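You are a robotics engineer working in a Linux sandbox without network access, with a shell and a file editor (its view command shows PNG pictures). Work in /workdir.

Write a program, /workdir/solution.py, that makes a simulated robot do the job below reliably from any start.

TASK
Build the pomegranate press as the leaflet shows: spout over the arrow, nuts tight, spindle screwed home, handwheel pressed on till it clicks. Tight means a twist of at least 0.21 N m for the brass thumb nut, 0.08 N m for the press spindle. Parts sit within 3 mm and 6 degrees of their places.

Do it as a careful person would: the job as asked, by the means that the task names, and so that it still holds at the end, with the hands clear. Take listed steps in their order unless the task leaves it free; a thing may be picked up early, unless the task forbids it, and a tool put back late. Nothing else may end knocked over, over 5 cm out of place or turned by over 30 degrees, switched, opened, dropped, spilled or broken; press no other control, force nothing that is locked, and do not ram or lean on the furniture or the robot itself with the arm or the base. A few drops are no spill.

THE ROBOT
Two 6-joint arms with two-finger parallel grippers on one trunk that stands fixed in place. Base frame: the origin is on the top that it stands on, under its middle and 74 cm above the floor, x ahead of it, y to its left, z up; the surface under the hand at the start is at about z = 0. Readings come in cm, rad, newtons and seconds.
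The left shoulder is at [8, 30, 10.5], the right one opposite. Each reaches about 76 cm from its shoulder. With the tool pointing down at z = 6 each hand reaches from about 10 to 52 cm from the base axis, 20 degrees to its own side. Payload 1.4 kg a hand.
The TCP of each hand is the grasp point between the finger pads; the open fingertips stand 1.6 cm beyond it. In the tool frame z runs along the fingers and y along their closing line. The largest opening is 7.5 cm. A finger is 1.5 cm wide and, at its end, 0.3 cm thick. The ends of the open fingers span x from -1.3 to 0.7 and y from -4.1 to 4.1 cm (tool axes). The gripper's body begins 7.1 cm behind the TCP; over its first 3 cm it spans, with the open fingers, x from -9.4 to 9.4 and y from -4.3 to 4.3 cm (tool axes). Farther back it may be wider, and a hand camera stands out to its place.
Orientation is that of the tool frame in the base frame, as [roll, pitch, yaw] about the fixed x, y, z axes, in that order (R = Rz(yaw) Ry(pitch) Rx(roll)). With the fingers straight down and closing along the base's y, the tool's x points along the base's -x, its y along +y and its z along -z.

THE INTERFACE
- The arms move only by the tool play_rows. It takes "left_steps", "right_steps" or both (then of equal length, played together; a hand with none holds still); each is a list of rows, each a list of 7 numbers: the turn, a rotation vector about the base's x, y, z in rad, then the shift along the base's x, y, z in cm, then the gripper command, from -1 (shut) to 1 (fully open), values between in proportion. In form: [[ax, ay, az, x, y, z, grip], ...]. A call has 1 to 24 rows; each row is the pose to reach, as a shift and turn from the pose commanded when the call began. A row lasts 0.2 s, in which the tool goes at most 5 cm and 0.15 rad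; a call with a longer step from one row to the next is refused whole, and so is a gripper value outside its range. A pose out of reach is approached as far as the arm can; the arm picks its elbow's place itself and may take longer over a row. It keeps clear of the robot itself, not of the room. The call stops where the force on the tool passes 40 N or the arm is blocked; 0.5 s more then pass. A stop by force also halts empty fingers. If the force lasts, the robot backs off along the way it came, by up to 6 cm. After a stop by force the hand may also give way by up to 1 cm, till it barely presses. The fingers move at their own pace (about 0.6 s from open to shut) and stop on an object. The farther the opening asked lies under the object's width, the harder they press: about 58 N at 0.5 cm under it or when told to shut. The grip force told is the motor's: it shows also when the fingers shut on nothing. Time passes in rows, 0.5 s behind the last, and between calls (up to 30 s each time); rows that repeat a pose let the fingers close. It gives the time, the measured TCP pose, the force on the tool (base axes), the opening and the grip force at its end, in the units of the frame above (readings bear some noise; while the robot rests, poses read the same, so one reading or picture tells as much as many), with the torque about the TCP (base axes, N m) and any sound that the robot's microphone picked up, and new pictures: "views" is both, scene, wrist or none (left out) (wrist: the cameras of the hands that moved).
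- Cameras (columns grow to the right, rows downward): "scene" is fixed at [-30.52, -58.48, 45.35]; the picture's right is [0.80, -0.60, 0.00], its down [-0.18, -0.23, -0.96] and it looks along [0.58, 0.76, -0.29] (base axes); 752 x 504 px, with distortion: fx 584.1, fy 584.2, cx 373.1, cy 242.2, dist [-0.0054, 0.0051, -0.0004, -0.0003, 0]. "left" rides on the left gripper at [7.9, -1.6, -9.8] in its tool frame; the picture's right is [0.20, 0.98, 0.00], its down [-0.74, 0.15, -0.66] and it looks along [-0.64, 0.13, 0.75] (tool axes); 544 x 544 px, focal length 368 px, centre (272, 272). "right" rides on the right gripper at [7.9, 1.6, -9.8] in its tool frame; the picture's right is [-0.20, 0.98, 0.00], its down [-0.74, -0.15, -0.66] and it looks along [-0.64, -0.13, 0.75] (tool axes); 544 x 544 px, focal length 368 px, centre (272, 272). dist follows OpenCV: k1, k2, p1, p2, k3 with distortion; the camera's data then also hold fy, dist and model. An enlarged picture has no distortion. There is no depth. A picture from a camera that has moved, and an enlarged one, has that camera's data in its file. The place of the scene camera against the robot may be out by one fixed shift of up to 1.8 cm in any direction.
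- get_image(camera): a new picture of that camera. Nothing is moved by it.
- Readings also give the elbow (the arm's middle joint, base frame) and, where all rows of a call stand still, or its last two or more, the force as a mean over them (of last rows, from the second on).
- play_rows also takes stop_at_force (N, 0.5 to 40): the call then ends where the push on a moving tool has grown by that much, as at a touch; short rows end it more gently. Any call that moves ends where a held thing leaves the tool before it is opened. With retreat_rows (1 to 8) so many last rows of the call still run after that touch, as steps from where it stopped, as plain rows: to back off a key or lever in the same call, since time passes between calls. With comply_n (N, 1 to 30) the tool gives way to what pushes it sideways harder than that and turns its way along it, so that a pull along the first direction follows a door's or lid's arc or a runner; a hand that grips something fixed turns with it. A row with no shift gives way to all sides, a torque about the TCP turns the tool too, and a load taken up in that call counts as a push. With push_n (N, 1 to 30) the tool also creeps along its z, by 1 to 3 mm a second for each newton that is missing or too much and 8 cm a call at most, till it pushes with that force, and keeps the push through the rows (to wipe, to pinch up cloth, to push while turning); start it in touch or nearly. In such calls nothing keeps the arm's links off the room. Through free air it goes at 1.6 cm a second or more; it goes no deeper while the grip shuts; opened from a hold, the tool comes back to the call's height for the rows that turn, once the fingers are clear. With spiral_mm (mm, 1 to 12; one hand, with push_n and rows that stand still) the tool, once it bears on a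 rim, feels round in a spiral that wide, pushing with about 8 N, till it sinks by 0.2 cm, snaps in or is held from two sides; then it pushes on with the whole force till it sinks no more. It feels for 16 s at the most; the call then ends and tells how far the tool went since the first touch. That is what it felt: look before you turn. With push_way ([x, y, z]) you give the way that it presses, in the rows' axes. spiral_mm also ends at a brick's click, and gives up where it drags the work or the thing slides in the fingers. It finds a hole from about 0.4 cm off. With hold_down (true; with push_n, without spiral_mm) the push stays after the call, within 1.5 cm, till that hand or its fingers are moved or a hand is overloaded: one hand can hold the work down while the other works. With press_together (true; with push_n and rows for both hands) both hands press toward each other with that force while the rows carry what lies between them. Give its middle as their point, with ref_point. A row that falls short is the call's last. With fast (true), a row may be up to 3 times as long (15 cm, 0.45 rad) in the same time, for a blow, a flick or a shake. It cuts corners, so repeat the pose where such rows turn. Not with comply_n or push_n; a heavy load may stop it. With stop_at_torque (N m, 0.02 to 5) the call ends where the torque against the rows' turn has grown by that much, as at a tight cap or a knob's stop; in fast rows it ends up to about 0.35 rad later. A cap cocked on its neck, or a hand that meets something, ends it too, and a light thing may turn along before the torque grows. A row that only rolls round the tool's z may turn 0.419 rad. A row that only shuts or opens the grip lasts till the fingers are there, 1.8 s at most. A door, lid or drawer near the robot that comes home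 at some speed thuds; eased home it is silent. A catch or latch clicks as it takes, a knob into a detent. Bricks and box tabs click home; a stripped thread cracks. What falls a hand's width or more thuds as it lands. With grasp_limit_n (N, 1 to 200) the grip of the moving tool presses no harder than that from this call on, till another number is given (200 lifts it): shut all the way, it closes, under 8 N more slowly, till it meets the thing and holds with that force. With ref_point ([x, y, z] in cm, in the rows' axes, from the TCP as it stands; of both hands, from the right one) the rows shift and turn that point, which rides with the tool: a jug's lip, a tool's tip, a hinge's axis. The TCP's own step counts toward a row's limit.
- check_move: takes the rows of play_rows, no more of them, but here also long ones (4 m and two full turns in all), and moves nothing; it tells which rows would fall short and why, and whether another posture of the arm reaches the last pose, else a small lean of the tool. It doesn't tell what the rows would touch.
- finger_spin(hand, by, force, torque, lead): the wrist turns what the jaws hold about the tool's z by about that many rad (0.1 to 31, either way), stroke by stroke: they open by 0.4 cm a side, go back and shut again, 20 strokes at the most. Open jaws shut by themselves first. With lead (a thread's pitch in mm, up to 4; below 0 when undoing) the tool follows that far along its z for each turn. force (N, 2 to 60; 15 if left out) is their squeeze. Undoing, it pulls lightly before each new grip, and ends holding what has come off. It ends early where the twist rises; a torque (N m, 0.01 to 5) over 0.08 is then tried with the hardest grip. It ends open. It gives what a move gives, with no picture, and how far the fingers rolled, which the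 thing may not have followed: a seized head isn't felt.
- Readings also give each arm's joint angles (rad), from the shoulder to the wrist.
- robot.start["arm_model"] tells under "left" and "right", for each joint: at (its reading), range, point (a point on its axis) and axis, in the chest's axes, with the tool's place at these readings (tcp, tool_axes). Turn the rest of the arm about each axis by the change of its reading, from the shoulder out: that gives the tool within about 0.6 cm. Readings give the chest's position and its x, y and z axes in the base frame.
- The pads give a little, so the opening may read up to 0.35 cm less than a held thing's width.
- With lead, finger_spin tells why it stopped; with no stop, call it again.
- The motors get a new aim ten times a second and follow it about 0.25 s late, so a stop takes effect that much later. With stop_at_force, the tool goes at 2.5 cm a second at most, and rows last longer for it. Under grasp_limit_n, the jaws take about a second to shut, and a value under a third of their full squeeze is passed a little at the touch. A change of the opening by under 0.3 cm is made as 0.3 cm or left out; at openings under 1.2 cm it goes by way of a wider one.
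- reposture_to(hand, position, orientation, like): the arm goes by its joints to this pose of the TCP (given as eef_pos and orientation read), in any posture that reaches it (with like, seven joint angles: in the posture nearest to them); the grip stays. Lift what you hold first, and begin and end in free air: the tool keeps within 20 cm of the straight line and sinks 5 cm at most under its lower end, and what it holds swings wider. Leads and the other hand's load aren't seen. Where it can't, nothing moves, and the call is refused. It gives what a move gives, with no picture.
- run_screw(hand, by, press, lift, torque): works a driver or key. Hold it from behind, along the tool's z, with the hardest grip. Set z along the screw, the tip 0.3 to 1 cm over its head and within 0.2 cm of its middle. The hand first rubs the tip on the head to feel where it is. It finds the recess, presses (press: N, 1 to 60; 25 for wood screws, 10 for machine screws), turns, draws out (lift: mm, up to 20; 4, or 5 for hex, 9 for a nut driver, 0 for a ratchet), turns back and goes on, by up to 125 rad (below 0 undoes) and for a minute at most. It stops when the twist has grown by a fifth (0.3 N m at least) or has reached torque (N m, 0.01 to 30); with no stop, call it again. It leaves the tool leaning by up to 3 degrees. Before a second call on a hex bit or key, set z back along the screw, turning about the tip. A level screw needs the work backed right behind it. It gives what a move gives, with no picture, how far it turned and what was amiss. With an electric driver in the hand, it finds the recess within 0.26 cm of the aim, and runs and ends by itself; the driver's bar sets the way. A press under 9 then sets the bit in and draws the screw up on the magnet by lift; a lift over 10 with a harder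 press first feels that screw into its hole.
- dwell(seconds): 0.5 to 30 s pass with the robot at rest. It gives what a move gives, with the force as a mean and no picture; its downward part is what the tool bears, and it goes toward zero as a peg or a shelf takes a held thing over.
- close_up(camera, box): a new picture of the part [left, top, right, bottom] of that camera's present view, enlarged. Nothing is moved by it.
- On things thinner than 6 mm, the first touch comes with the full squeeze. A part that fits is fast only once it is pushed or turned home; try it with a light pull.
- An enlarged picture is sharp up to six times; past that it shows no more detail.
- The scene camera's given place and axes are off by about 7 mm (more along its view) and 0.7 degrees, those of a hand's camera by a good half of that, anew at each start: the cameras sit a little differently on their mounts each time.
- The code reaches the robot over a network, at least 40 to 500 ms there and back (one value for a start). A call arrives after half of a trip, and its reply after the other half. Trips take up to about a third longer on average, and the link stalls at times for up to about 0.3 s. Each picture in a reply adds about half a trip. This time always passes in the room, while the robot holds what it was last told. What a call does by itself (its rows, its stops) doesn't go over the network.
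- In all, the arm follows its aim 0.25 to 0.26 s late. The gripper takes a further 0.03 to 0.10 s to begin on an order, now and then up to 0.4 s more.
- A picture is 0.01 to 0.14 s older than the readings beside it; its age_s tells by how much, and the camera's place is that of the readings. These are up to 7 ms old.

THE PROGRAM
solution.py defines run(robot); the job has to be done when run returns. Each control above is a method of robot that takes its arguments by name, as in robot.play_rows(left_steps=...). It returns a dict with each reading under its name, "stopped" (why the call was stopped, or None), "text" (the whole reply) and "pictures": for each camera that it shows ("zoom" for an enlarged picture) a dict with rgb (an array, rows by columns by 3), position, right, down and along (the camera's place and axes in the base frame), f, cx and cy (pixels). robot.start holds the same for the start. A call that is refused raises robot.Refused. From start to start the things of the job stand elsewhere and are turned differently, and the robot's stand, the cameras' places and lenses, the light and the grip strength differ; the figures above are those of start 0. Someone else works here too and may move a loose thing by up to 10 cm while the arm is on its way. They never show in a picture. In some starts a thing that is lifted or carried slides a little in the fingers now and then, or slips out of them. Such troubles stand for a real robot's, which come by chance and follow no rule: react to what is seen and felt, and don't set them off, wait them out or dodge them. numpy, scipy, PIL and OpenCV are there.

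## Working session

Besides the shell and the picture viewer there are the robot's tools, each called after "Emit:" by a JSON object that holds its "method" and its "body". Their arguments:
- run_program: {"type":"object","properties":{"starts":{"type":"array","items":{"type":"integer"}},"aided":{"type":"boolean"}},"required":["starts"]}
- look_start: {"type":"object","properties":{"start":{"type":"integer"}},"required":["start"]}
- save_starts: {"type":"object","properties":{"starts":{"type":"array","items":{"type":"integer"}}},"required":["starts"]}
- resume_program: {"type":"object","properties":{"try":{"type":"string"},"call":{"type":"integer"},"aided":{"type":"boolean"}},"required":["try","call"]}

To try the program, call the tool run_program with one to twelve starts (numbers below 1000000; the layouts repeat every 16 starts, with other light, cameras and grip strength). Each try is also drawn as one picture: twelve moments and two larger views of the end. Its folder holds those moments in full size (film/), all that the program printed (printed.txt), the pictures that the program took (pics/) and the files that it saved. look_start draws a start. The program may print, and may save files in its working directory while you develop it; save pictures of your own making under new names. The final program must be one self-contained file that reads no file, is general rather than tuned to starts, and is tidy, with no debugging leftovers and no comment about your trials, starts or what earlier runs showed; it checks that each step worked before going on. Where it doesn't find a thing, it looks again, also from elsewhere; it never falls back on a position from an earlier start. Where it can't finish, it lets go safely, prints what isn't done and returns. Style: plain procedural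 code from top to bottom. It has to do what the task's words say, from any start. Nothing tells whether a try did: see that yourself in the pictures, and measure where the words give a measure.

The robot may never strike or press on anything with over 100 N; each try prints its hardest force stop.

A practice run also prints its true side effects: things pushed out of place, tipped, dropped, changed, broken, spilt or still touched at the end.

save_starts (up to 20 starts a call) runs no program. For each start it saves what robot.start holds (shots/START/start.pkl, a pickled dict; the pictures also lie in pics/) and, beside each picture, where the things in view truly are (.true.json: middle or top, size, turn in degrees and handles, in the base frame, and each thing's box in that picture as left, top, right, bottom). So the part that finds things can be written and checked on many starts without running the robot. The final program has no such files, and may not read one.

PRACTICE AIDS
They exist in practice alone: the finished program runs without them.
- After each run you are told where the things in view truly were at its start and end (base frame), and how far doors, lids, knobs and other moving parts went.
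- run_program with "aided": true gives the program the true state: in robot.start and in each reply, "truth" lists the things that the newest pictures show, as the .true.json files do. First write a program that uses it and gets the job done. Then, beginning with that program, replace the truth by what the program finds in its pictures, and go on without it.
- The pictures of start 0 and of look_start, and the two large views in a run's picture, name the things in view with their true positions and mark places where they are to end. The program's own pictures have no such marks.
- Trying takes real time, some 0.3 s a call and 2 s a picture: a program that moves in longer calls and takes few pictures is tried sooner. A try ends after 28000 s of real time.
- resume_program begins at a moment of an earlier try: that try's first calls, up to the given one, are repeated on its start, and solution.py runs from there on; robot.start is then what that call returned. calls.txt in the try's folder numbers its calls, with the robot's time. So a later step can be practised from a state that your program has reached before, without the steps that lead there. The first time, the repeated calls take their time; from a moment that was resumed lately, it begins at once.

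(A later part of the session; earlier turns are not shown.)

View /workdir/tmp/m.png

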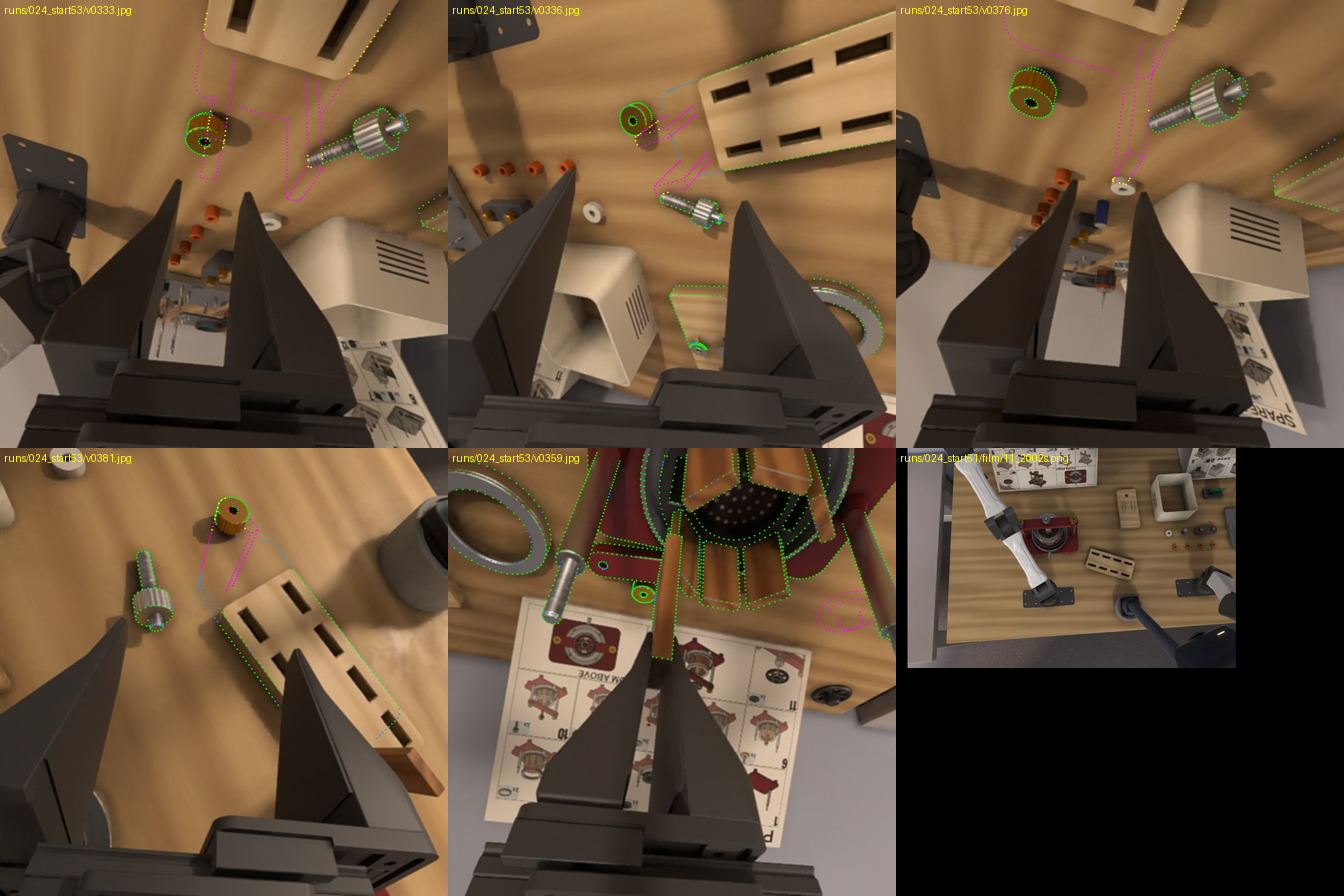

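```bash
cd /workdir && wc -l src/* dev/*.py && cat src/1_geometry.py src/2_parts.py src/3_state.py
```

```text
   291 src/1_geometry.py
   133 src/2_parts.py
   117 src/3_state.py
   366 src/4_vision.py
   276 src/5_motion.py
   109 src/6_survey.py
   508 src/7_handling.py
   193 src/8_assembly.py
    59 dev/ba.py
    70 dev/dimfit.py
    55 dev/dimfit2.py
    28 dev/dims.py
    15 dev/e1.py
     4 dev/e10.py
    36 dev/e11.py
    27 dev/e2.py
    33 dev/e3.py
    12 dev/e4.py
    17 dev/e5.py
     8 dev/e6.py
    16 dev/e7.py
    50 dev/e8.py
    22 dev/e9.py
     6 dev/ed.py
    32 dev/errfit.py
    44 dev/exp_base.py
    22 dev/fake.py
    51 dev/fingerfit.py
     8 dev/full.py
   113 dev/geo.py
    73 dev/hooks.py
    35 dev/kin.py
    11 dev/mk.py
    45 dev/off.py
    68 dev/parts_with_D.py
    21 dev/replay.py
    18 dev/tools.py
    19 dev/truth.py
  3011 total
"""Builds the pomegranate press, step by step as its leaflet shows.

Every part is a small solid model whose edges are fitted to the pictures of the
hand cameras.  One Kalman filter holds the poses of the parts together with the
errors of the arms and of the camera mounts, so that each picture also corrects
the hand.  Lengths are in cm, angles in rad; poses are 4 x 4 matrices.
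"""
import functools

import cv2
import numpy as np
from numpy.linalg import inv, norm
from scipy.sparse.csgraph import dijkstra
from scipy.spatial import ConvexHull
from scipy.spatial.transform import Rotation

DEG = np.pi / 180


# ---------------------------------------------------------------- poses

def turn(axis, angle):
    """A turn about x, y or z (0, 1, 2); the angle may be an array."""
    i, j = (axis + 1) % 3, (axis + 2) % 3
    pose = np.zeros(np.shape(angle) + (4, 4)) + np.eye(4)
    pose[..., i, i] = pose[..., j, j] = np.cos(angle)
    pose[..., j, i], pose[..., i, j] = np.sin(angle), -np.sin(angle)
    return pose


def shift(x=0.0, y=0.0, z=0.0):
    """A shift; its parts may be arrays."""
    pose = np.zeros(np.shape(x + y + z) + (4, 4)) + np.eye(4)
    pose[..., 0, 3], pose[..., 1, 3], pose[..., 2, 3] = x, y, z
    return pose


def twist(six):
    """The pose of a rotation vector followed by a shift."""
    pose = shift(*six[3:])
    pose[:3, :3] = Rotation.from_rotvec(six[:3]).as_matrix()
    return pose


def untwist(pose):
    return np.concatenate([Rotation.from_matrix(pose[..., :3, :3]).as_rotvec(), pose[..., :3, 3]], -1)


def adjoint(pose):
    """Carries small twists from the pose's own frame into its parent's."""
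    axes = pose[:3, :3]
    return np.block([[axes, np.zeros((3, 3))], [np.cross(pose[:3, 3], axes.T).T, axes]])


def carry(pose, points):
    return points @ np.swapaxes(pose[..., :3, :3], -1, -2) + pose[..., None, :3, 3]


def unit(vectors):
    return vectors / (norm(vectors, axis=-1, keepdims=True) + 1e-12)


def tilt_of(pose):
    return np.arccos(np.clip(pose[..., 2, 2], -1, 1))


# ---------------------------------------------------------------- the arms

SIDES = {"left": 1.0, "right": -1.0}
JOINT_LOW = np.array([-2.583, -1.536, 0.035, -1.536, 0.035, -2.059])
JOINT_HIGH = np.array([3.019, 2.059, 3.054, 1.536, 3.107, 2.059])
UPPER_ARM, FOREARM, WRIST, HAND = 26.4, (24.5, 0, 6.0), 7.4, (4.4, 0, 16.63)
DOWN = turn(1, np.pi)
MOUNT = {"left": twist([-0.5995, -0.4878, 1.3024, 7.86, -1.625, -9.795]),
         "right": twist([-0.5147, -0.6324, 1.6887, 7.86, 1.625, -9.795])}


def links(side, joints):
    """Frames of the shoulder, the elbow, the forearm's end, the wrist and the tool."""
    sign, q = SIDES[side], np.moveaxis(joints, -1, 0)
    shoulder = shift(6, 30 * sign, 10.5) @ turn(2, -sign * q[0]) @ shift(2) @ turn(1, q[1])
    elbow = shoulder @ shift(z=UPPER_ARM) @ turn(1, q[2] - np.pi / 2)
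    forearm = elbow @ shift(*FOREARM) @ turn(1, q[3] - np.pi / 2)
    wrist = forearm @ shift(z=-WRIST) @ turn(0, sign * (q[4] - np.pi / 2))
    return shoulder, elbow, forearm, wrist, wrist @ turn(2, sign * q[5]) @ DOWN @ shift(*HAND)


def forward(side, joints):
    return links(side, joints)[-1]


def inverse(side, tool):
    """Joint angles for tool poses; nan where they are out of reach."""
    sign = SIDES[side]
    x, y, z = np.moveaxis(tool[..., :3, 3] - tool[..., :3, :3] @ HAND - [6, 30 * sign, 10.5], -1, 0)
    swing = np.arctan2(y, x)
    axes = turn(2, -swing) @ tool @ DOWN
    pitch = np.arctan2(axes[..., 0, 2], axes[..., 2, 2])
    out, up = np.hypot(x, y) - 2 + WRIST * np.sin(pitch), z + WRIST * np.cos(pitch)
    a, b, c = UPPER_ARM, norm(FOREARM), np.hypot(out, up)
    c = np.where((c < a + b - 0.15) & (c > 9) & (np.hypot(x, y) > 5), c, np.nan)
    shoulder = np.arctan2(out, up) - np.arccos((a * a + c * c - b * b) / (2 * a * c))
    elbow = np.pi - np.arccos((a * a + b * b - c * c) / (2 * a * b)) + np.arctan2(FOREARM[2], FOREARM[0])
    return np.stack([-sign * swing, shoulder, elbow, pitch + np.pi - shoulder - elbow,
                     np.pi / 2 - sign * np.arcsin(np.clip(axes[..., 1, 2], -1, 1)),
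                     sign * np.arctan2(axes[..., 1, 0], axes[..., 1, 1])], -1)


def joint_room(joints):
    """How far the joints are from their nearest limit; below zero if out of reach."""
    room = np.minimum(joints - JOINT_LOW, JOINT_HIGH - joints) - [0.6, 0, 0, 0, 0.3, 0]
    return np.nan_to_num(room.min(-1), nan=-1.0)


def tool_jacobian(side, joints):
    """The tool's twist, in its own frame, for each joint."""
    return untwist(inv(forward(side, joints)) @ forward(side, joints + 1e-5 * np.eye(6))).T / 1e-5


# ---------------------------------------------------------------- the gripper's shape

# Cuts through a finger in the tool frame: z, back x, front x, thickness.
FINGER = np.array([[1.56, -0.5, 0.58, 0.27], [0.0, -1.78, 0.67, 0.47], [-1.36, -2.9, 0.74, 0.66],
                   [-3.27, -4.5, 0.79, 1.4], [-5.0, -7.3, 0.82, 2.2], [-5.7, -8.6, 0.82, 2.6],
                   [-7.1, -8.6, 0.82, 2.6]])


@functools.lru_cache(maxsize=None)
def hand_balls(side, opening):
    """Balls (x, y, z, radius) that fill the gripper and its camera."""
    balls = []
    for z in (1.42, 1.05, 0.65, 0.2, -0.3, -0.85, -1.6, -2.5, -3.5, -4.6, -6.1):
        back, front, thick = (np.interp(-z, -FINGER[:, 0], FINGER[:, k]) for k in (1, 2, 3))
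        radius, count = thick / 2, int((front - back - thick) / (0.25 + thick * 0.6)) + 2
        balls += [(x, sign * (opening / 2 + radius), z, radius) for sign in (1, -1)
                  for x in np.linspace(back + radius, front - radius, count)]
    balls += [(x, y, -8.3, 1.8) for x in (-7.8, -5.5, -3.1, -0.8) for y in (-2.8, 0, 2.8)]
    balls += [(-4.4, 0, z, 3.7) for z in (-11.5, -14.0, -16.6)]
    balls += [(x, -0.2 * x * SIDES[side], z, r) for x, z, r in ((2.5, -12, 1.4), (5.5, -11.3, 1.4), (8.6, -10.6, 2.1))]
    return np.array(balls)


@functools.lru_cache(maxsize=None)
def hand_hulls(opening):
    """The gripper as convex pieces, each given by its planes."""
    pieces = [[(x, sign * (opening / 2 + y), z) for z, back, front, thick in FINGER[cuts]
               for x in (back, front) for y in (0, thick)]
              for sign in (1, -1) for cuts in ([0, 1, 2], [2, 3], [3, 4, 6])]
    pieces.append([(x, y, z) for x in (-9.4, 0.2) for y in (-4.7, 4.7) for z in (-5.8, -24)])
    return [np.unique(ConvexHull(piece).equations.round(5), axis=0) for piece in pieces]


def hidden_by_hand(opening, eye, points):
    """Which points the gripper hides from the eye; all in the tool frame."""
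    hidden = np.zeros(len(points), bool)
    for planes in hand_hulls(round(opening, 1)):
        rate = (points - eye) @ planes[:, :3].T + 1e-9
        meet = (0.1 - planes[:, :3] @ eye - planes[:, 3]) / rate
        hidden |= np.where(rate < 0, meet, 0).max(1).clip(0) < np.where(rate > 0, meet, 1).min(1).clip(max=1)
    return hidden


def finger_edges():
    """The outline of the wide open fingers as the hand's camera sees it: points and directions."""
    corners = np.array([[0.53, 0, 1.53], [0.59, 0.26, 1.57], [0.74, 0.66, -1.36], [0.8, 1.75, -4.1],
                        [-0.49, 0, 1.51], [-1.75, 0, 0.04], [-3.1, 0.06, -1.62]]) + [0, 3.75, 0]
    rows = [np.r_[(corners[a] + t * (corners[b] - corners[a])) * mirror, (corners[b] - corners[a]) * mirror]
            for a, b, count in ((0, 1, 2), (1, 2, 10), (2, 3, 14), (0, 4, 3), (4, 5, 8), (5, 6, 6))
            for t in (np.arange(count) + 0.5) / count for mirror in ([1, 1, 1], [1, -1, 1])]
    return np.c_[rows, np.ones(len(rows))]


# ---------------------------------------------------------------- solids

def slab(half_x, half_y, corner, low, high, hole=0.0, at=np.eye(4), edges="tbs", solid=True, bevel=0.04):
    """An upright prism with round corners and perhaps a round hole.

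    edges names what shows in a picture: t top, b bottom, s sides, T and B the
    hole's top and bottom, c the top as the rim of a cut-out.
    """
    return dict(half=(half_x, half_y), corner=corner, low=low, high=high, hole=hole, at=at, edges=edges,
                solid=solid, bevel=bevel, middle=(at @ [0, 0, (low + high) / 2, 1])[:3],
                radius=norm([np.hypot(half_x - corner, half_y - corner) + corner, (high - low) / 2]))


def disc(radius, low, high, **more):
    return slab(radius, radius, radius, low, high, **more)


def slab_distance(piece, points):
    """Signed distance of points, given in the slab's frame."""
    x, y, z = points[..., 0], points[..., 1], points[..., 2]
    u, v = np.abs(x) - piece["half"][0] + piece["corner"], np.abs(y) - piece["half"][1] + piece["corner"]
    flat = np.hypot(u.clip(0), v.clip(0)) + np.maximum(u, v).clip(max=0) - piece["corner"]
    if piece["hole"]:
        flat = np.maximum(flat, piece["hole"] - np.hypot(x, y))
    flat, tall = flat + piece["bevel"], np.maximum(piece["low"] - z, z - piece["high"]) + piece["bevel"]
    return np.hypot(flat.clip(0), tall.clip(0)) + np.maximum(flat, tall).clip(max=0) - piece["bevel"]


@functools.lru_cache(maxsize=None)
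def outline(half_x, half_y, corner, step):
    """Points round a rectangle with round corners, with their outward normals."""
    points, normals = [], []
    for k, signs in enumerate(((1, 1), (-1, 1), (-1, -1), (1, -1))):
        centre = np.multiply(signs, (half_x - corner, half_y - corner))
        count = max(int(corner * np.pi / 2 / step + 0.7), 3 * (corner >= min(half_x, half_y)))
        for angle in (k + (np.arange(count) + 0.5) / max(count, 1)) * np.pi / 2:
            normals.append(np.array([np.cos(angle), np.sin(angle)]))
            points.append(centre + corner * normals[-1])
        normal = np.array([np.cos((k + 1) * np.pi / 2), np.sin((k + 1) * np.pi / 2)])
        length = 2 * ((half_x, half_y)[k % 2] - corner)
        count = int(length / step + 0.7)
        for way in (np.arange(count) + 0.5) / max(count, 1) * length:
            normals.append(normal)
            points.append(centre + corner * normal + way * np.array([-normal[1], normal[0]]))
    return np.pad(np.reshape(points, (-1, 2)), ((0, 0), (0, 1))), np.pad(np.reshape(normals, (-1, 2)), ((0, 0), (0, 1)))


def slab_edges(piece, eye, step):
    """Edge samples that face the eye: point, direction and weight (outlines count more than creases)."""
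    rows, corner, up = [np.zeros((0, 7))], piece["corner"], np.array([0.0, 0, 1])
    for letter in piece["edges"].replace("s", ""):
        size = (piece["hole"],) * 3 if letter in "TB" else (*piece["half"], corner)
        points, wall = outline(*size, step)
        face = -up if letter in "bB" else up
        points = points + up * piece["low" if letter in "bB" else "high"]
        wall = wall if letter in "tb" else -wall
        along, view = np.cross(wall, face), unit(eye - points)
        least, most = np.sort([(view * wall).sum(1), view @ face], axis=0)
        out = unit(np.cross(along, view))
        out *= np.sign((out * (wall + face)).sum(1))[:, None]
        out[least > 0] = unit(wall + face)[least > 0]
        crease = 0.35 * (least > 0.08) if letter in "tb" else 0.7
        weight = np.where(least > 0, crease * (piece["bevel"] < 0.3), most > 0)
        rows.append(np.c_[points + piece["bevel"] * (out - wall - face), along, weight][weight > 0])
    if "s" in piece["edges"]:
        count = max(1, int((piece["high"] - piece["low"]) / step + 0.3))
        heights = np.interp(np.arange(count) + 0.5, (0, count), (piece["low"], piece["high"]))
        for signs in np.array([(1, 1), (-1, 1), (-1, -1), (1, -1)]):
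            centre = signs * np.subtract(piece["half"], corner)
            view = eye[:2] - centre
            angles = np.arctan2(view[1], view[0]) + np.array([1, -1]) * np.arccos(min(1, corner / norm(view)))
            lines = [(out, 1.0) for out in np.c_[np.cos(angles), np.sin(angles)]
                     if min(out * signs) >= 0 and norm(view) > corner]
            if corner < min(0.2, *piece["half"]) and min(view * signs) > 0.15 * norm(view):
                lines.append((unit(signs), 0.35))
            rows += [np.c_[np.tile(centre + corner * out, (count, 1)), heights, np.tile([0, 0, 1, weight], (count, 1))]
                     for out, weight in lines]
    return np.vstack(rows)


def hidden_by(solids, eye, points, grow):
    """Which points the slabs, grown a little, hide from the eye; all in the model's frame."""
    hidden = np.zeros(len(points), bool)
    for piece in solids:
        if piece["solid"] and len(points):
            frame = inv(piece["at"])
            start = carry(frame, eye[None])[0]
            rays, pad = carry(frame, points) - start + 1e-9, max(grow, 0)
            box = np.array([[-piece["half"][0], -piece["half"][1], piece["low"]], [*piece["half"], piece["high"]]])
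            meet = (box[:, None] + [[[-pad]], [[pad]]] - start) / rays
            first = meet.min(0).max(1).clip(0)
            last = np.minimum(meet.max(0).min(1), 1 - (3 * pad + 0.02) / norm(rays, axis=1))
            near = np.flatnonzero((first < last) & ~hidden)
            ways = first[near, None] + (last - first)[near, None] * np.linspace(0.02, 0.98, 16)
            hidden[near] = slab_distance(piece, start + ways[..., None] * rays[near, None]).min(1) < grow
    return hidden


def model_edges(solids, eye, step):
    """The edge samples of a model that the eye sees; all in the model's frame."""
    step, rows = 1.25 ** round(np.log(step) / np.log(1.25)), []
    for piece in solids:
        edges = slab_edges(piece, carry(inv(piece["at"]), eye[None])[0], step)
        rows.append(np.c_[carry(piece["at"], edges[:, :3]), edges[:, 3:6] @ piece["at"][:3, :3].T, edges[:, 6]])
    edges = np.vstack(rows)
    return edges[~hidden_by(solids, eye, edges[:, :3], -0.03)]


def model_balls(solids):
    """Balls (x, y, z, radius) that line a model's surface."""
    balls = []
    for piece in solids:
        if piece["solid"]:
            radius = min(*piece["half"], (piece["high"] - piece["low"]) / 2, 0.6)
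            points, normals = outline(*piece["half"], piece["corner"], 1.2)
            low, high = piece["low"] + radius, piece["high"] - radius
            for z in np.linspace(low, high, int((high - low) / 1.2 + 1.7)):
                balls.append(np.c_[carry(piece["at"], points - radius * normals + [0, 0, z]), np.full(len(points), radius)])
    return np.vstack(balls)


# ---------------------------------------------------------------- the parts

ROUND = 24      # a round part looks the same after any turn; it is planned in this many steps
# Ranges of log(red / green), log(green / blue) and log(green) against the gripper's grey.
RED, BLACK = [(0.45, 1.5), (-0.3, 0.2), (-1.0, 0.7)], [(-0.17, 0.15), (-0.2, 0.15), (-1.1, 0.35)]
STEEL, BRASS = [(-0.35, 0.17), (-0.2, 0.15), (-0.1, 1.8)], [(0.0, 0.6), (0.75, 1.7), (-0.4, 1.8)]
WHITE, BRIGHT_STEEL = [(-0.15, 0.25), (-0.15, 0.35), (0.3, 3)], [(-0.35, 0.22), (-0.2, 0.25), (-0.1, 1.8)]
OAK, PINE = [(0.1, 0.65), (0.18, 0.72), (-0.6, 0.9)], [(-0.02, 0.28), (0.1, 0.45), (0.15, 1.6)]


def kind_of(solids, colour, folds=1, two_ended=False, rests=(), perch=0.03, share=0.5, painted=None):
    """A model with the turns about z that leave it alike (folds), the ways in which it can lie besides
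    standing, how high it may perch on other things, the share of its edges that a picture has to show, and
    how many of its solids have the colour."""
    balls = model_balls(solids) if colour else np.zeros((1, 4))
    middle = (balls[:, :3].min(0) + balls[:, :3].max(0)) / 2
    alike = turn(2, np.arange(folds) * 2 * np.pi / folds)
    if two_ended:
        alike = np.vstack([alike, alike @ shift(z=2 * middle[2]) @ DOWN])
    return dict(solids=solids, colour=colour, folds=folds, alike=alike, rests=[np.eye(4), *rests], perch=perch,
                share=share, balls=balls, skin=model_balls(solids[:painted])[:, :3] if colour else None,
                middle=middle, radius=(norm(balls[:, :3] - middle, axis=1) + balls[:, 3]).max())


def lying(height, tilt, along):
    """The pose of a part that is tipped over by tilt, with the point along its axis at this height."""
    return shift(z=height) @ turn(0, tilt * DEG) @ shift(z=-along)


def cut_out(half_x, half_y, corner, top, at):
    return slab(half_x, half_y, corner, top - 0.5, top, at=at, edges="c", solid=False, bevel=0)


def moved_by(solids, pose):
    return [dict(piece, at=pose @ piece["at"], middle=carry(pose, piece["middle"][None])[0]) for piece in solids]


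POSTS = [shift(-9.2), shift(9.2)]
SLOTS = [turn(2, k * np.pi / 4) @ shift(y=4.4) for k in range(8)]
RACK_PLACES = [shift(x, y, 0.5) for x in (-6.75, -2.25, 2.25, 6.75) for y in (-2.4, 2.4)]
BLOCK_PLACES = [shift(0.6, y, 2.5) for y in (-2, 2)]
KINDS = {
    "base": kind_of([slab(11, 7.5, 2, 2.8, 4, bevel=0.15), slab(10.6, 7.1, 1.8, 0, 3, edges="")] + [piece for at in POSTS for piece in (
        disc(1.1, 3.9, 5.2, at=at, edges=""), disc(0.75, 5.2, 16, at=at, edges="ts"),
        disc(0.4, 16, 19.6, at=at, edges="ts", bevel=0.1))]
                    + [slab(0.6, 0.3, 0.05, 4, 4.8, at=at @ shift(y=3.05), edges="") for at in SLOTS[1::2]], RED, 2, painted=1),
    "pan": kind_of([disc(7, 0, 2.15, hole=6.72, edges="tbsT"), disc(6.9, 0, 0.3, edges=""),
                    disc(0.55, 7, 9.4, at=shift(z=0.85) @ turn(0, np.pi / 2), edges="ts")]
                   + [slab(0.4, 0.35, 0.05, 0, 1.4, at=at @ shift(y=1.9), edges="") for at in SLOTS[1::2]], STEEL),
    "floor": kind_of([disc(5.7, 0, 1.65, hole=3.35, edges=""), disc(3.5, 0, 0.4, edges=""),
                      disc(5.7, 0, 1.75, hole=3.35, edges="tbsT", bevel=0.08, solid=False)]
                     + [cut_out(1.48, 0.43, 0.02, 1.65, at) for at in SLOTS], BLACK, 8),
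    "stave": kind_of([slab(1.45, 0.385, 0.06, 0, 7.5, bevel=0.06)], OAK, 2, True, [lying(0.39, 90, 3.75)], perch=0.1),
    "hoop": kind_of([disc(5.56, 0, 1.8, hole=5.25, bevel=0.08), disc(5.5, 1.45, 1.8, hole=4.07, edges="T")], STEEL, ROUND),
    "plunger": kind_of([disc(3.85, 0, 1.3, bevel=0.1), disc(1.1, 1.3, 8.27, edges="ts")], PINE, ROUND,
                       rests=[lying(2.6, 111.5, 3.8)]),
    "bar": kind_of([slab(10.9, 1.7, 1.56, 0, 1.57, bevel=0.1), cut_out(0.65, 0.65, 0.65, 1.57, shift())]
                   + [cut_out(0.49, 0.49, 0.49, 1.57, at) for at in POSTS], RED, 2),
    "washer": kind_of([disc(1.2, 0, 0.25, hole=0.43, edges="tbT")], STEEL, ROUND, True),
    "nut": kind_of([disc(1.38, 0.64, 2, hole=0.4, edges="tbsT"), disc(0.96, 0, 0.66, hole=0.4, edges="bsB")], BRASS, ROUND,
                   rests=[lying(1.38, 90, 1.2), lying(0, 180, 2)], perch=0.1),
    "spindle": kind_of([disc(0.54, 0, 4.4, edges="bs", bevel=0.12), disc(1.38, 4.4, 6), disc(0.5, 6, 7, edges="ts", bevel=0.08)],
                       BRIGHT_STEEL, ROUND, rests=[lying(1.2, 80, 3.7)], perch=0.1, share=0.45),
    "wheel": kind_of([disc(3.56, 0, 0.86, hole=2.63, edges="tbTB", bevel=0.42), disc(2.8, 0.2, 0.7, edges=""),
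                      disc(1.2, 0, 2.36, edges="ts", bevel=0.3)], BLACK, ROUND),
    "rack": kind_of([slab(9.5, 4, 1.05, 0, 1.9)], PINE, 2),
    "block": kind_of([slab(8.5, 4, 0.6, 0, 1.72), cut_out(0.68, 0.68, 0.68, 1.72, shift(5.75))]
                     + [slab(2, 0.3, 0.05, -0.8, 0, at=at, edges="") for at in BLOCK_PLACES], PINE),
    # What stands round the kit: its leaflet on a stand, and the wall with the other kit's housing and leaflet.
    "leaflet": kind_of([slab(21.2, 16, 0.05, -0.3, 0, at=turn(0, 61.5 * DEG) @ shift(y=16), edges="t")]
                       + [slab(21, 2, 0.1, 0, 1.8 * y - 4, at=shift(y=y), edges="") for y in (5, 9, 13, 17)], WHITE, painted=1),
    "housing": kind_of([slab(7.3, 8.2, 1.2, 0, 9.7)], WHITE, 2),
    "wall": kind_of([slab(110, 3, 0.1, 0, 70, at=shift(y=3), edges=""),
                     slab(25, 16, 0.1, -3, 0, at=shift(78, -20.5) @ turn(0, 61.5 * DEG) @ shift(y=16), edges="")], None),
}
for holder, part, places, colour in (("rack", "stave", RACK_PLACES, OAK), ("block", "washer", BLOCK_PLACES, PINE)):
    KINDS["full " + holder] = kind_of(KINDS[holder]["solids"] + [piece for place in places for piece in moved_by(
        KINDS[part]["solids"], place)], colour, KINDS[holder]["folds"])


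def pinches(places, width, pitches, depths, free=35):
    """Ways to grip a part: rows of tool pose in the part's frame, width between the pads, and cost.

    At each place the pads close along y.  The tool is pitched about that line, at little cost up to free
    degrees, and the place lies depth beyond the TCP.
    """
    return [(place @ turn(1, -pitch * DEG) @ DOWN @ shift(0.35 - 0.3 * depth, 0, -depth), width,
             0.25 * (pitch / free) ** 2 + 1.2 * (depth - depths[0]) + cost)
            for place, cost in places for pitch in pitches for depth in depths]


def round_the_wall(radius, height, angles):
    return [(turn(2, angle * DEG) @ shift(0, radius, height) @ turn(2, flip), 0) for angle in angles for flip in (0, np.pi)]


SLIGHT, STEEP, ALL_ROUND = range(-30, 31, 10), range(-40, 71, 10), range(-150, 151, 10)
GRASPS = {
    "pan": pinches(round_the_wall(6.86, 1.5, range(0, 360, 15)), 0.35, range(-45, 46, 15), (0.6, 0.9), 20),
    "floor": pinches(round_the_wall(4.5, 1.25, (0, 22.5)), 2.45, range(-40, 41, 10), (1.0, 1.25), 20),
    "stave": pinches([(shift(z=6.8), 0)], 0.77, STEEP, (0.5, 0.8, 1.1), 25)
             + pinches([(shift(z=6.5) @ turn(2, np.pi / 2), 1.5)], 2.9, ALL_ROUND, (0.8, 1.3), 70),
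    "hoop": pinches(round_the_wall(4.78, 1.55, (0,)), 1.6, range(-40, 41, 10), (0.3, 0.6), 20),
    "plunger": pinches([(shift(z=z), 0) for z in (7.2, 6.2, 5.2)], 2.2, range(-110, 111, 10), (0.3, 0.8)),
    "bar": pinches([(shift(x, 0, 0.95), (x / 2.5) ** 2) for x in range(-6, 7)], 3.4, range(-60, 61, 10), (0.65, 0.9), 50),
    "washer": pinches([(shift(z=0.125), 0)], 2.4, STEEP, (1.0, 1.2, 1.35)),
    "nut": pinches([(shift(z=1.35), 0)], 2.76, ALL_ROUND, (0.6, 0.9), 50)
           + pinches([(shift(z=1.05), 1)], 2.76, [*range(-170, -109, 10), *range(110, 181, 10)], (1.0, 1.2), 90)
           + pinches([(shift(z=1) @ turn(0, sign * np.pi / 2), 3) for sign in (1, -1)], 2.0, (0,), (0.7, 1.1)),
    "spindle": pinches([(shift(z=5.2), 0)], 2.8, ALL_ROUND, (0.5, 0.9, 1.2), 50)
               + pinches([(shift(z=z), 4 - z / 2) for z in (3.4, 2.2, 1.0)], 1.2, ALL_ROUND, (1.1, 1.35), 50),
    "wheel": pinches([(shift(z=1.75), 0)], 2.4, STEEP, (0.85, 1.05, 1.25)),
}


def fitting(entry, rise, lift=3.0, drop=0.0, guided=False):
    """How a part goes in: from this high over its place it meets others, the hand comes from rise above and has
    lifted it by lift, and it is let go drop above its place.  A guided part goes on a pin or into a bore.

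    searches are the radii in which to feel for the way in, one after the other; 0 stands for the robot's own search.
    within is how far from its place a picture may show it.
    """
    return dict(entry=entry, rise=rise, lift=lift, drop=drop, within=0.45 if guided else 0.28,
                searches=(0, 0, 0) if guided else (0.25, 0.35, 0.5))


FITTINGS = {"pan": fitting(0.7, 5), "floor": fitting(1.8, 5), "stave": fitting(1.35, 9, 9), "hoop": fitting(1.5, 3.5),
            "plunger": fitting(6.5, 8.5, 5), "bar": fitting(3.6, 4.8), "washer": fitting(1.9, 3.2, drop=0.7, guided=True),
            "nut": fitting(0.95, 2.5, guided=True), "spindle": fitting(1.87, 3.2, guided=True),
            "wheel": fitting(0.8, 2.5, guided=True)}
# A thread's pitch, the way from its start to its seat, and the twist (N m) that it is tightened with.
THREADS = {"nut": dict(pitch=0.125, way=0.7, twist=0.38), "spindle": dict(pitch=0.175, way=1.0, twist=0.2)}


# ---------------------------------------------------------------- what is known

WORLD = {}      # the robot, the filter's covariance and a few settings
ARMS = {}       # readings, commands and calibration of each arm
THINGS = []     # what has been found, each with its pose
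WOBBLE = np.repeat([0.25 * DEG, 0.13], 3)       # the part of the hand's error that changes with posture


class Trouble(Exception):
    """A step has not worked."""


def add_states(spread):
    """Gives the filter further unknowns; returns where they begin."""
    count = len(WORLD["cov"])
    WORLD["cov"] = np.pad(WORLD["cov"], (0, len(spread)))
    WORLD["cov"][count:, count:] = np.diag(np.square(spread))
    return count


def begin(robot):
    WORLD.update(robot=robot, cov=np.zeros((0, 0)), random=np.random.default_rng(0), keep_out=[], decoys=[], heard="")
    THINGS.clear()
    for side in SIDES:
        # Unknowns of an arm: joint offsets, wobble of the hand, place of the camera.
        first = add_states(np.r_[np.array([1.2, 1.2, 1.2, 2.5, 2.5, 3.0]) * DEG, WOBBLE, [0.4 * DEG] * 3, 0.3, 0.3, 0.5])
        read = read_pose(robot.start, side)
        ARMS[side] = dict(first=first, offsets=np.zeros(6), wobble=np.zeros(6), mount=MOUNT[side], load=None,
                          joints=inverse(side, read), seen_at=inverse(side, read), command=read, grip=7.5, opening=7.5,
                          lead=np.tile([0, 0.33 * DEG], (6, 1)), lead_cov=np.tile(np.diag([0.3 * DEG, 0.2 * DEG]) ** 2, (6, 1, 1)),
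                          way=np.zeros(6), astray=False,
                          origin=robot.start["pictures"][side]["position"] - (read @ MOUNT[side])[:3, 3])


def read_pose(reply, side):
    pose = shift(*reply[side + "_eef_pos"])
    pose[:3, :3] = Rotation.from_euler("xyz", reply[side + "_orientation"]).as_matrix()
    return pose


def tool_at(side, joints=None):
    """Where the tool truly is at these joint readings (the present ones if none are given)."""
    arm = ARMS[side]
    return forward(side, (arm["joints"] if joints is None else joints) + arm["offsets"]) @ twist(arm["wobble"])


def joints_for(side, tool):
    """The joint readings at which the tool truly has this pose."""
    return inverse(side, tool @ inv(twist(ARMS[side]["wobble"]))) - ARMS[side]["offsets"]


def pose_of(thing):
    """A held thing's pose is kept in the tool frame, any other in the base frame."""
    return tool_at(thing["hand"]) @ thing["pose"] if thing["hand"] else thing["pose"]


def middle_of(kind, pose):
    return carry(pose, KINDS[kind]["middle"][None])[0]


def spread_of(pose, tilt, spin, flat, tall):
    """Covariance of a pose in its own frame, from spreads along the axes of its parent frame."""
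    axes = np.kron(np.eye(2), pose[:3, :3])
    return axes.T @ np.diag(np.square([tilt * DEG, tilt * DEG, spin * DEG, flat, flat, tall])) @ axes


def set_pose(thing, pose, cov, hand=None):
    """Starts a thing's pose afresh."""
    own = slice(thing["first"], thing["first"] + 6)
    WORLD["cov"][own] = WORLD["cov"][:, own] = 0
    thing.update(pose=pose, hand=hand, lost=False)
    loosen(thing, cov)


def loosen(thing, cov):
    """Makes a thing's pose less certain; the spin of a round thing is no unknown."""
    own, free = slice(thing["first"], thing["first"] + 6), np.ones(6)
    free[2] = KINDS[thing["kind"]]["folds"] != ROUND
    WORLD["cov"][own, own] += cov * np.outer(free, free)


def add_thing(kind, pose, cov):
    THINGS.append(dict(kind=kind, first=add_states(np.zeros(6)), placed=False, fixed=False, misses=0))
    set_pose(THINGS[-1], pose, cov)
    return THINGS[-1]


def tie(thing, pose, rates, hand=None):
    """Gives a thing a pose whose error follows the filter's other unknowns at these rates."""
    own, shared = slice(thing["first"], thing["first"] + 6), rates @ WORLD["cov"]
    shared[:, own] = shared @ rates.T
    WORLD["cov"][own], WORLD["cov"][:, own] = shared, shared.T
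    thing.update(pose=pose, hand=hand)


def attach(anchor, kind, offset, spreads):
    """Adds a thing that lies at this offset from another, give or take the spreads."""
    thing = add_thing(kind, np.eye(4), np.zeros((6, 6)))
    tie(thing, anchor["pose"] @ offset, adjoint(inv(offset)) @ own_rates(anchor["first"]))
    loosen(thing, spread_of(thing["pose"], *spreads))
    return thing


def own_rates(first):
    return np.eye(len(WORLD["cov"]))[first:first + 6]


def things_of(kind):
    return [thing for thing in THINGS if thing["kind"] == kind and not thing["lost"]]


def obstacles(ignore=()):
    """The solids and poses of the robot's body and of all known things that stand about."""
    return [(ROBOT_BODY, np.eye(4))] + [(KINDS[thing["kind"]]["solids"], thing["pose"]) for thing in THINGS
                                        if not (thing["hand"] or thing["lost"] or any(thing is other for other in ignore))]
```

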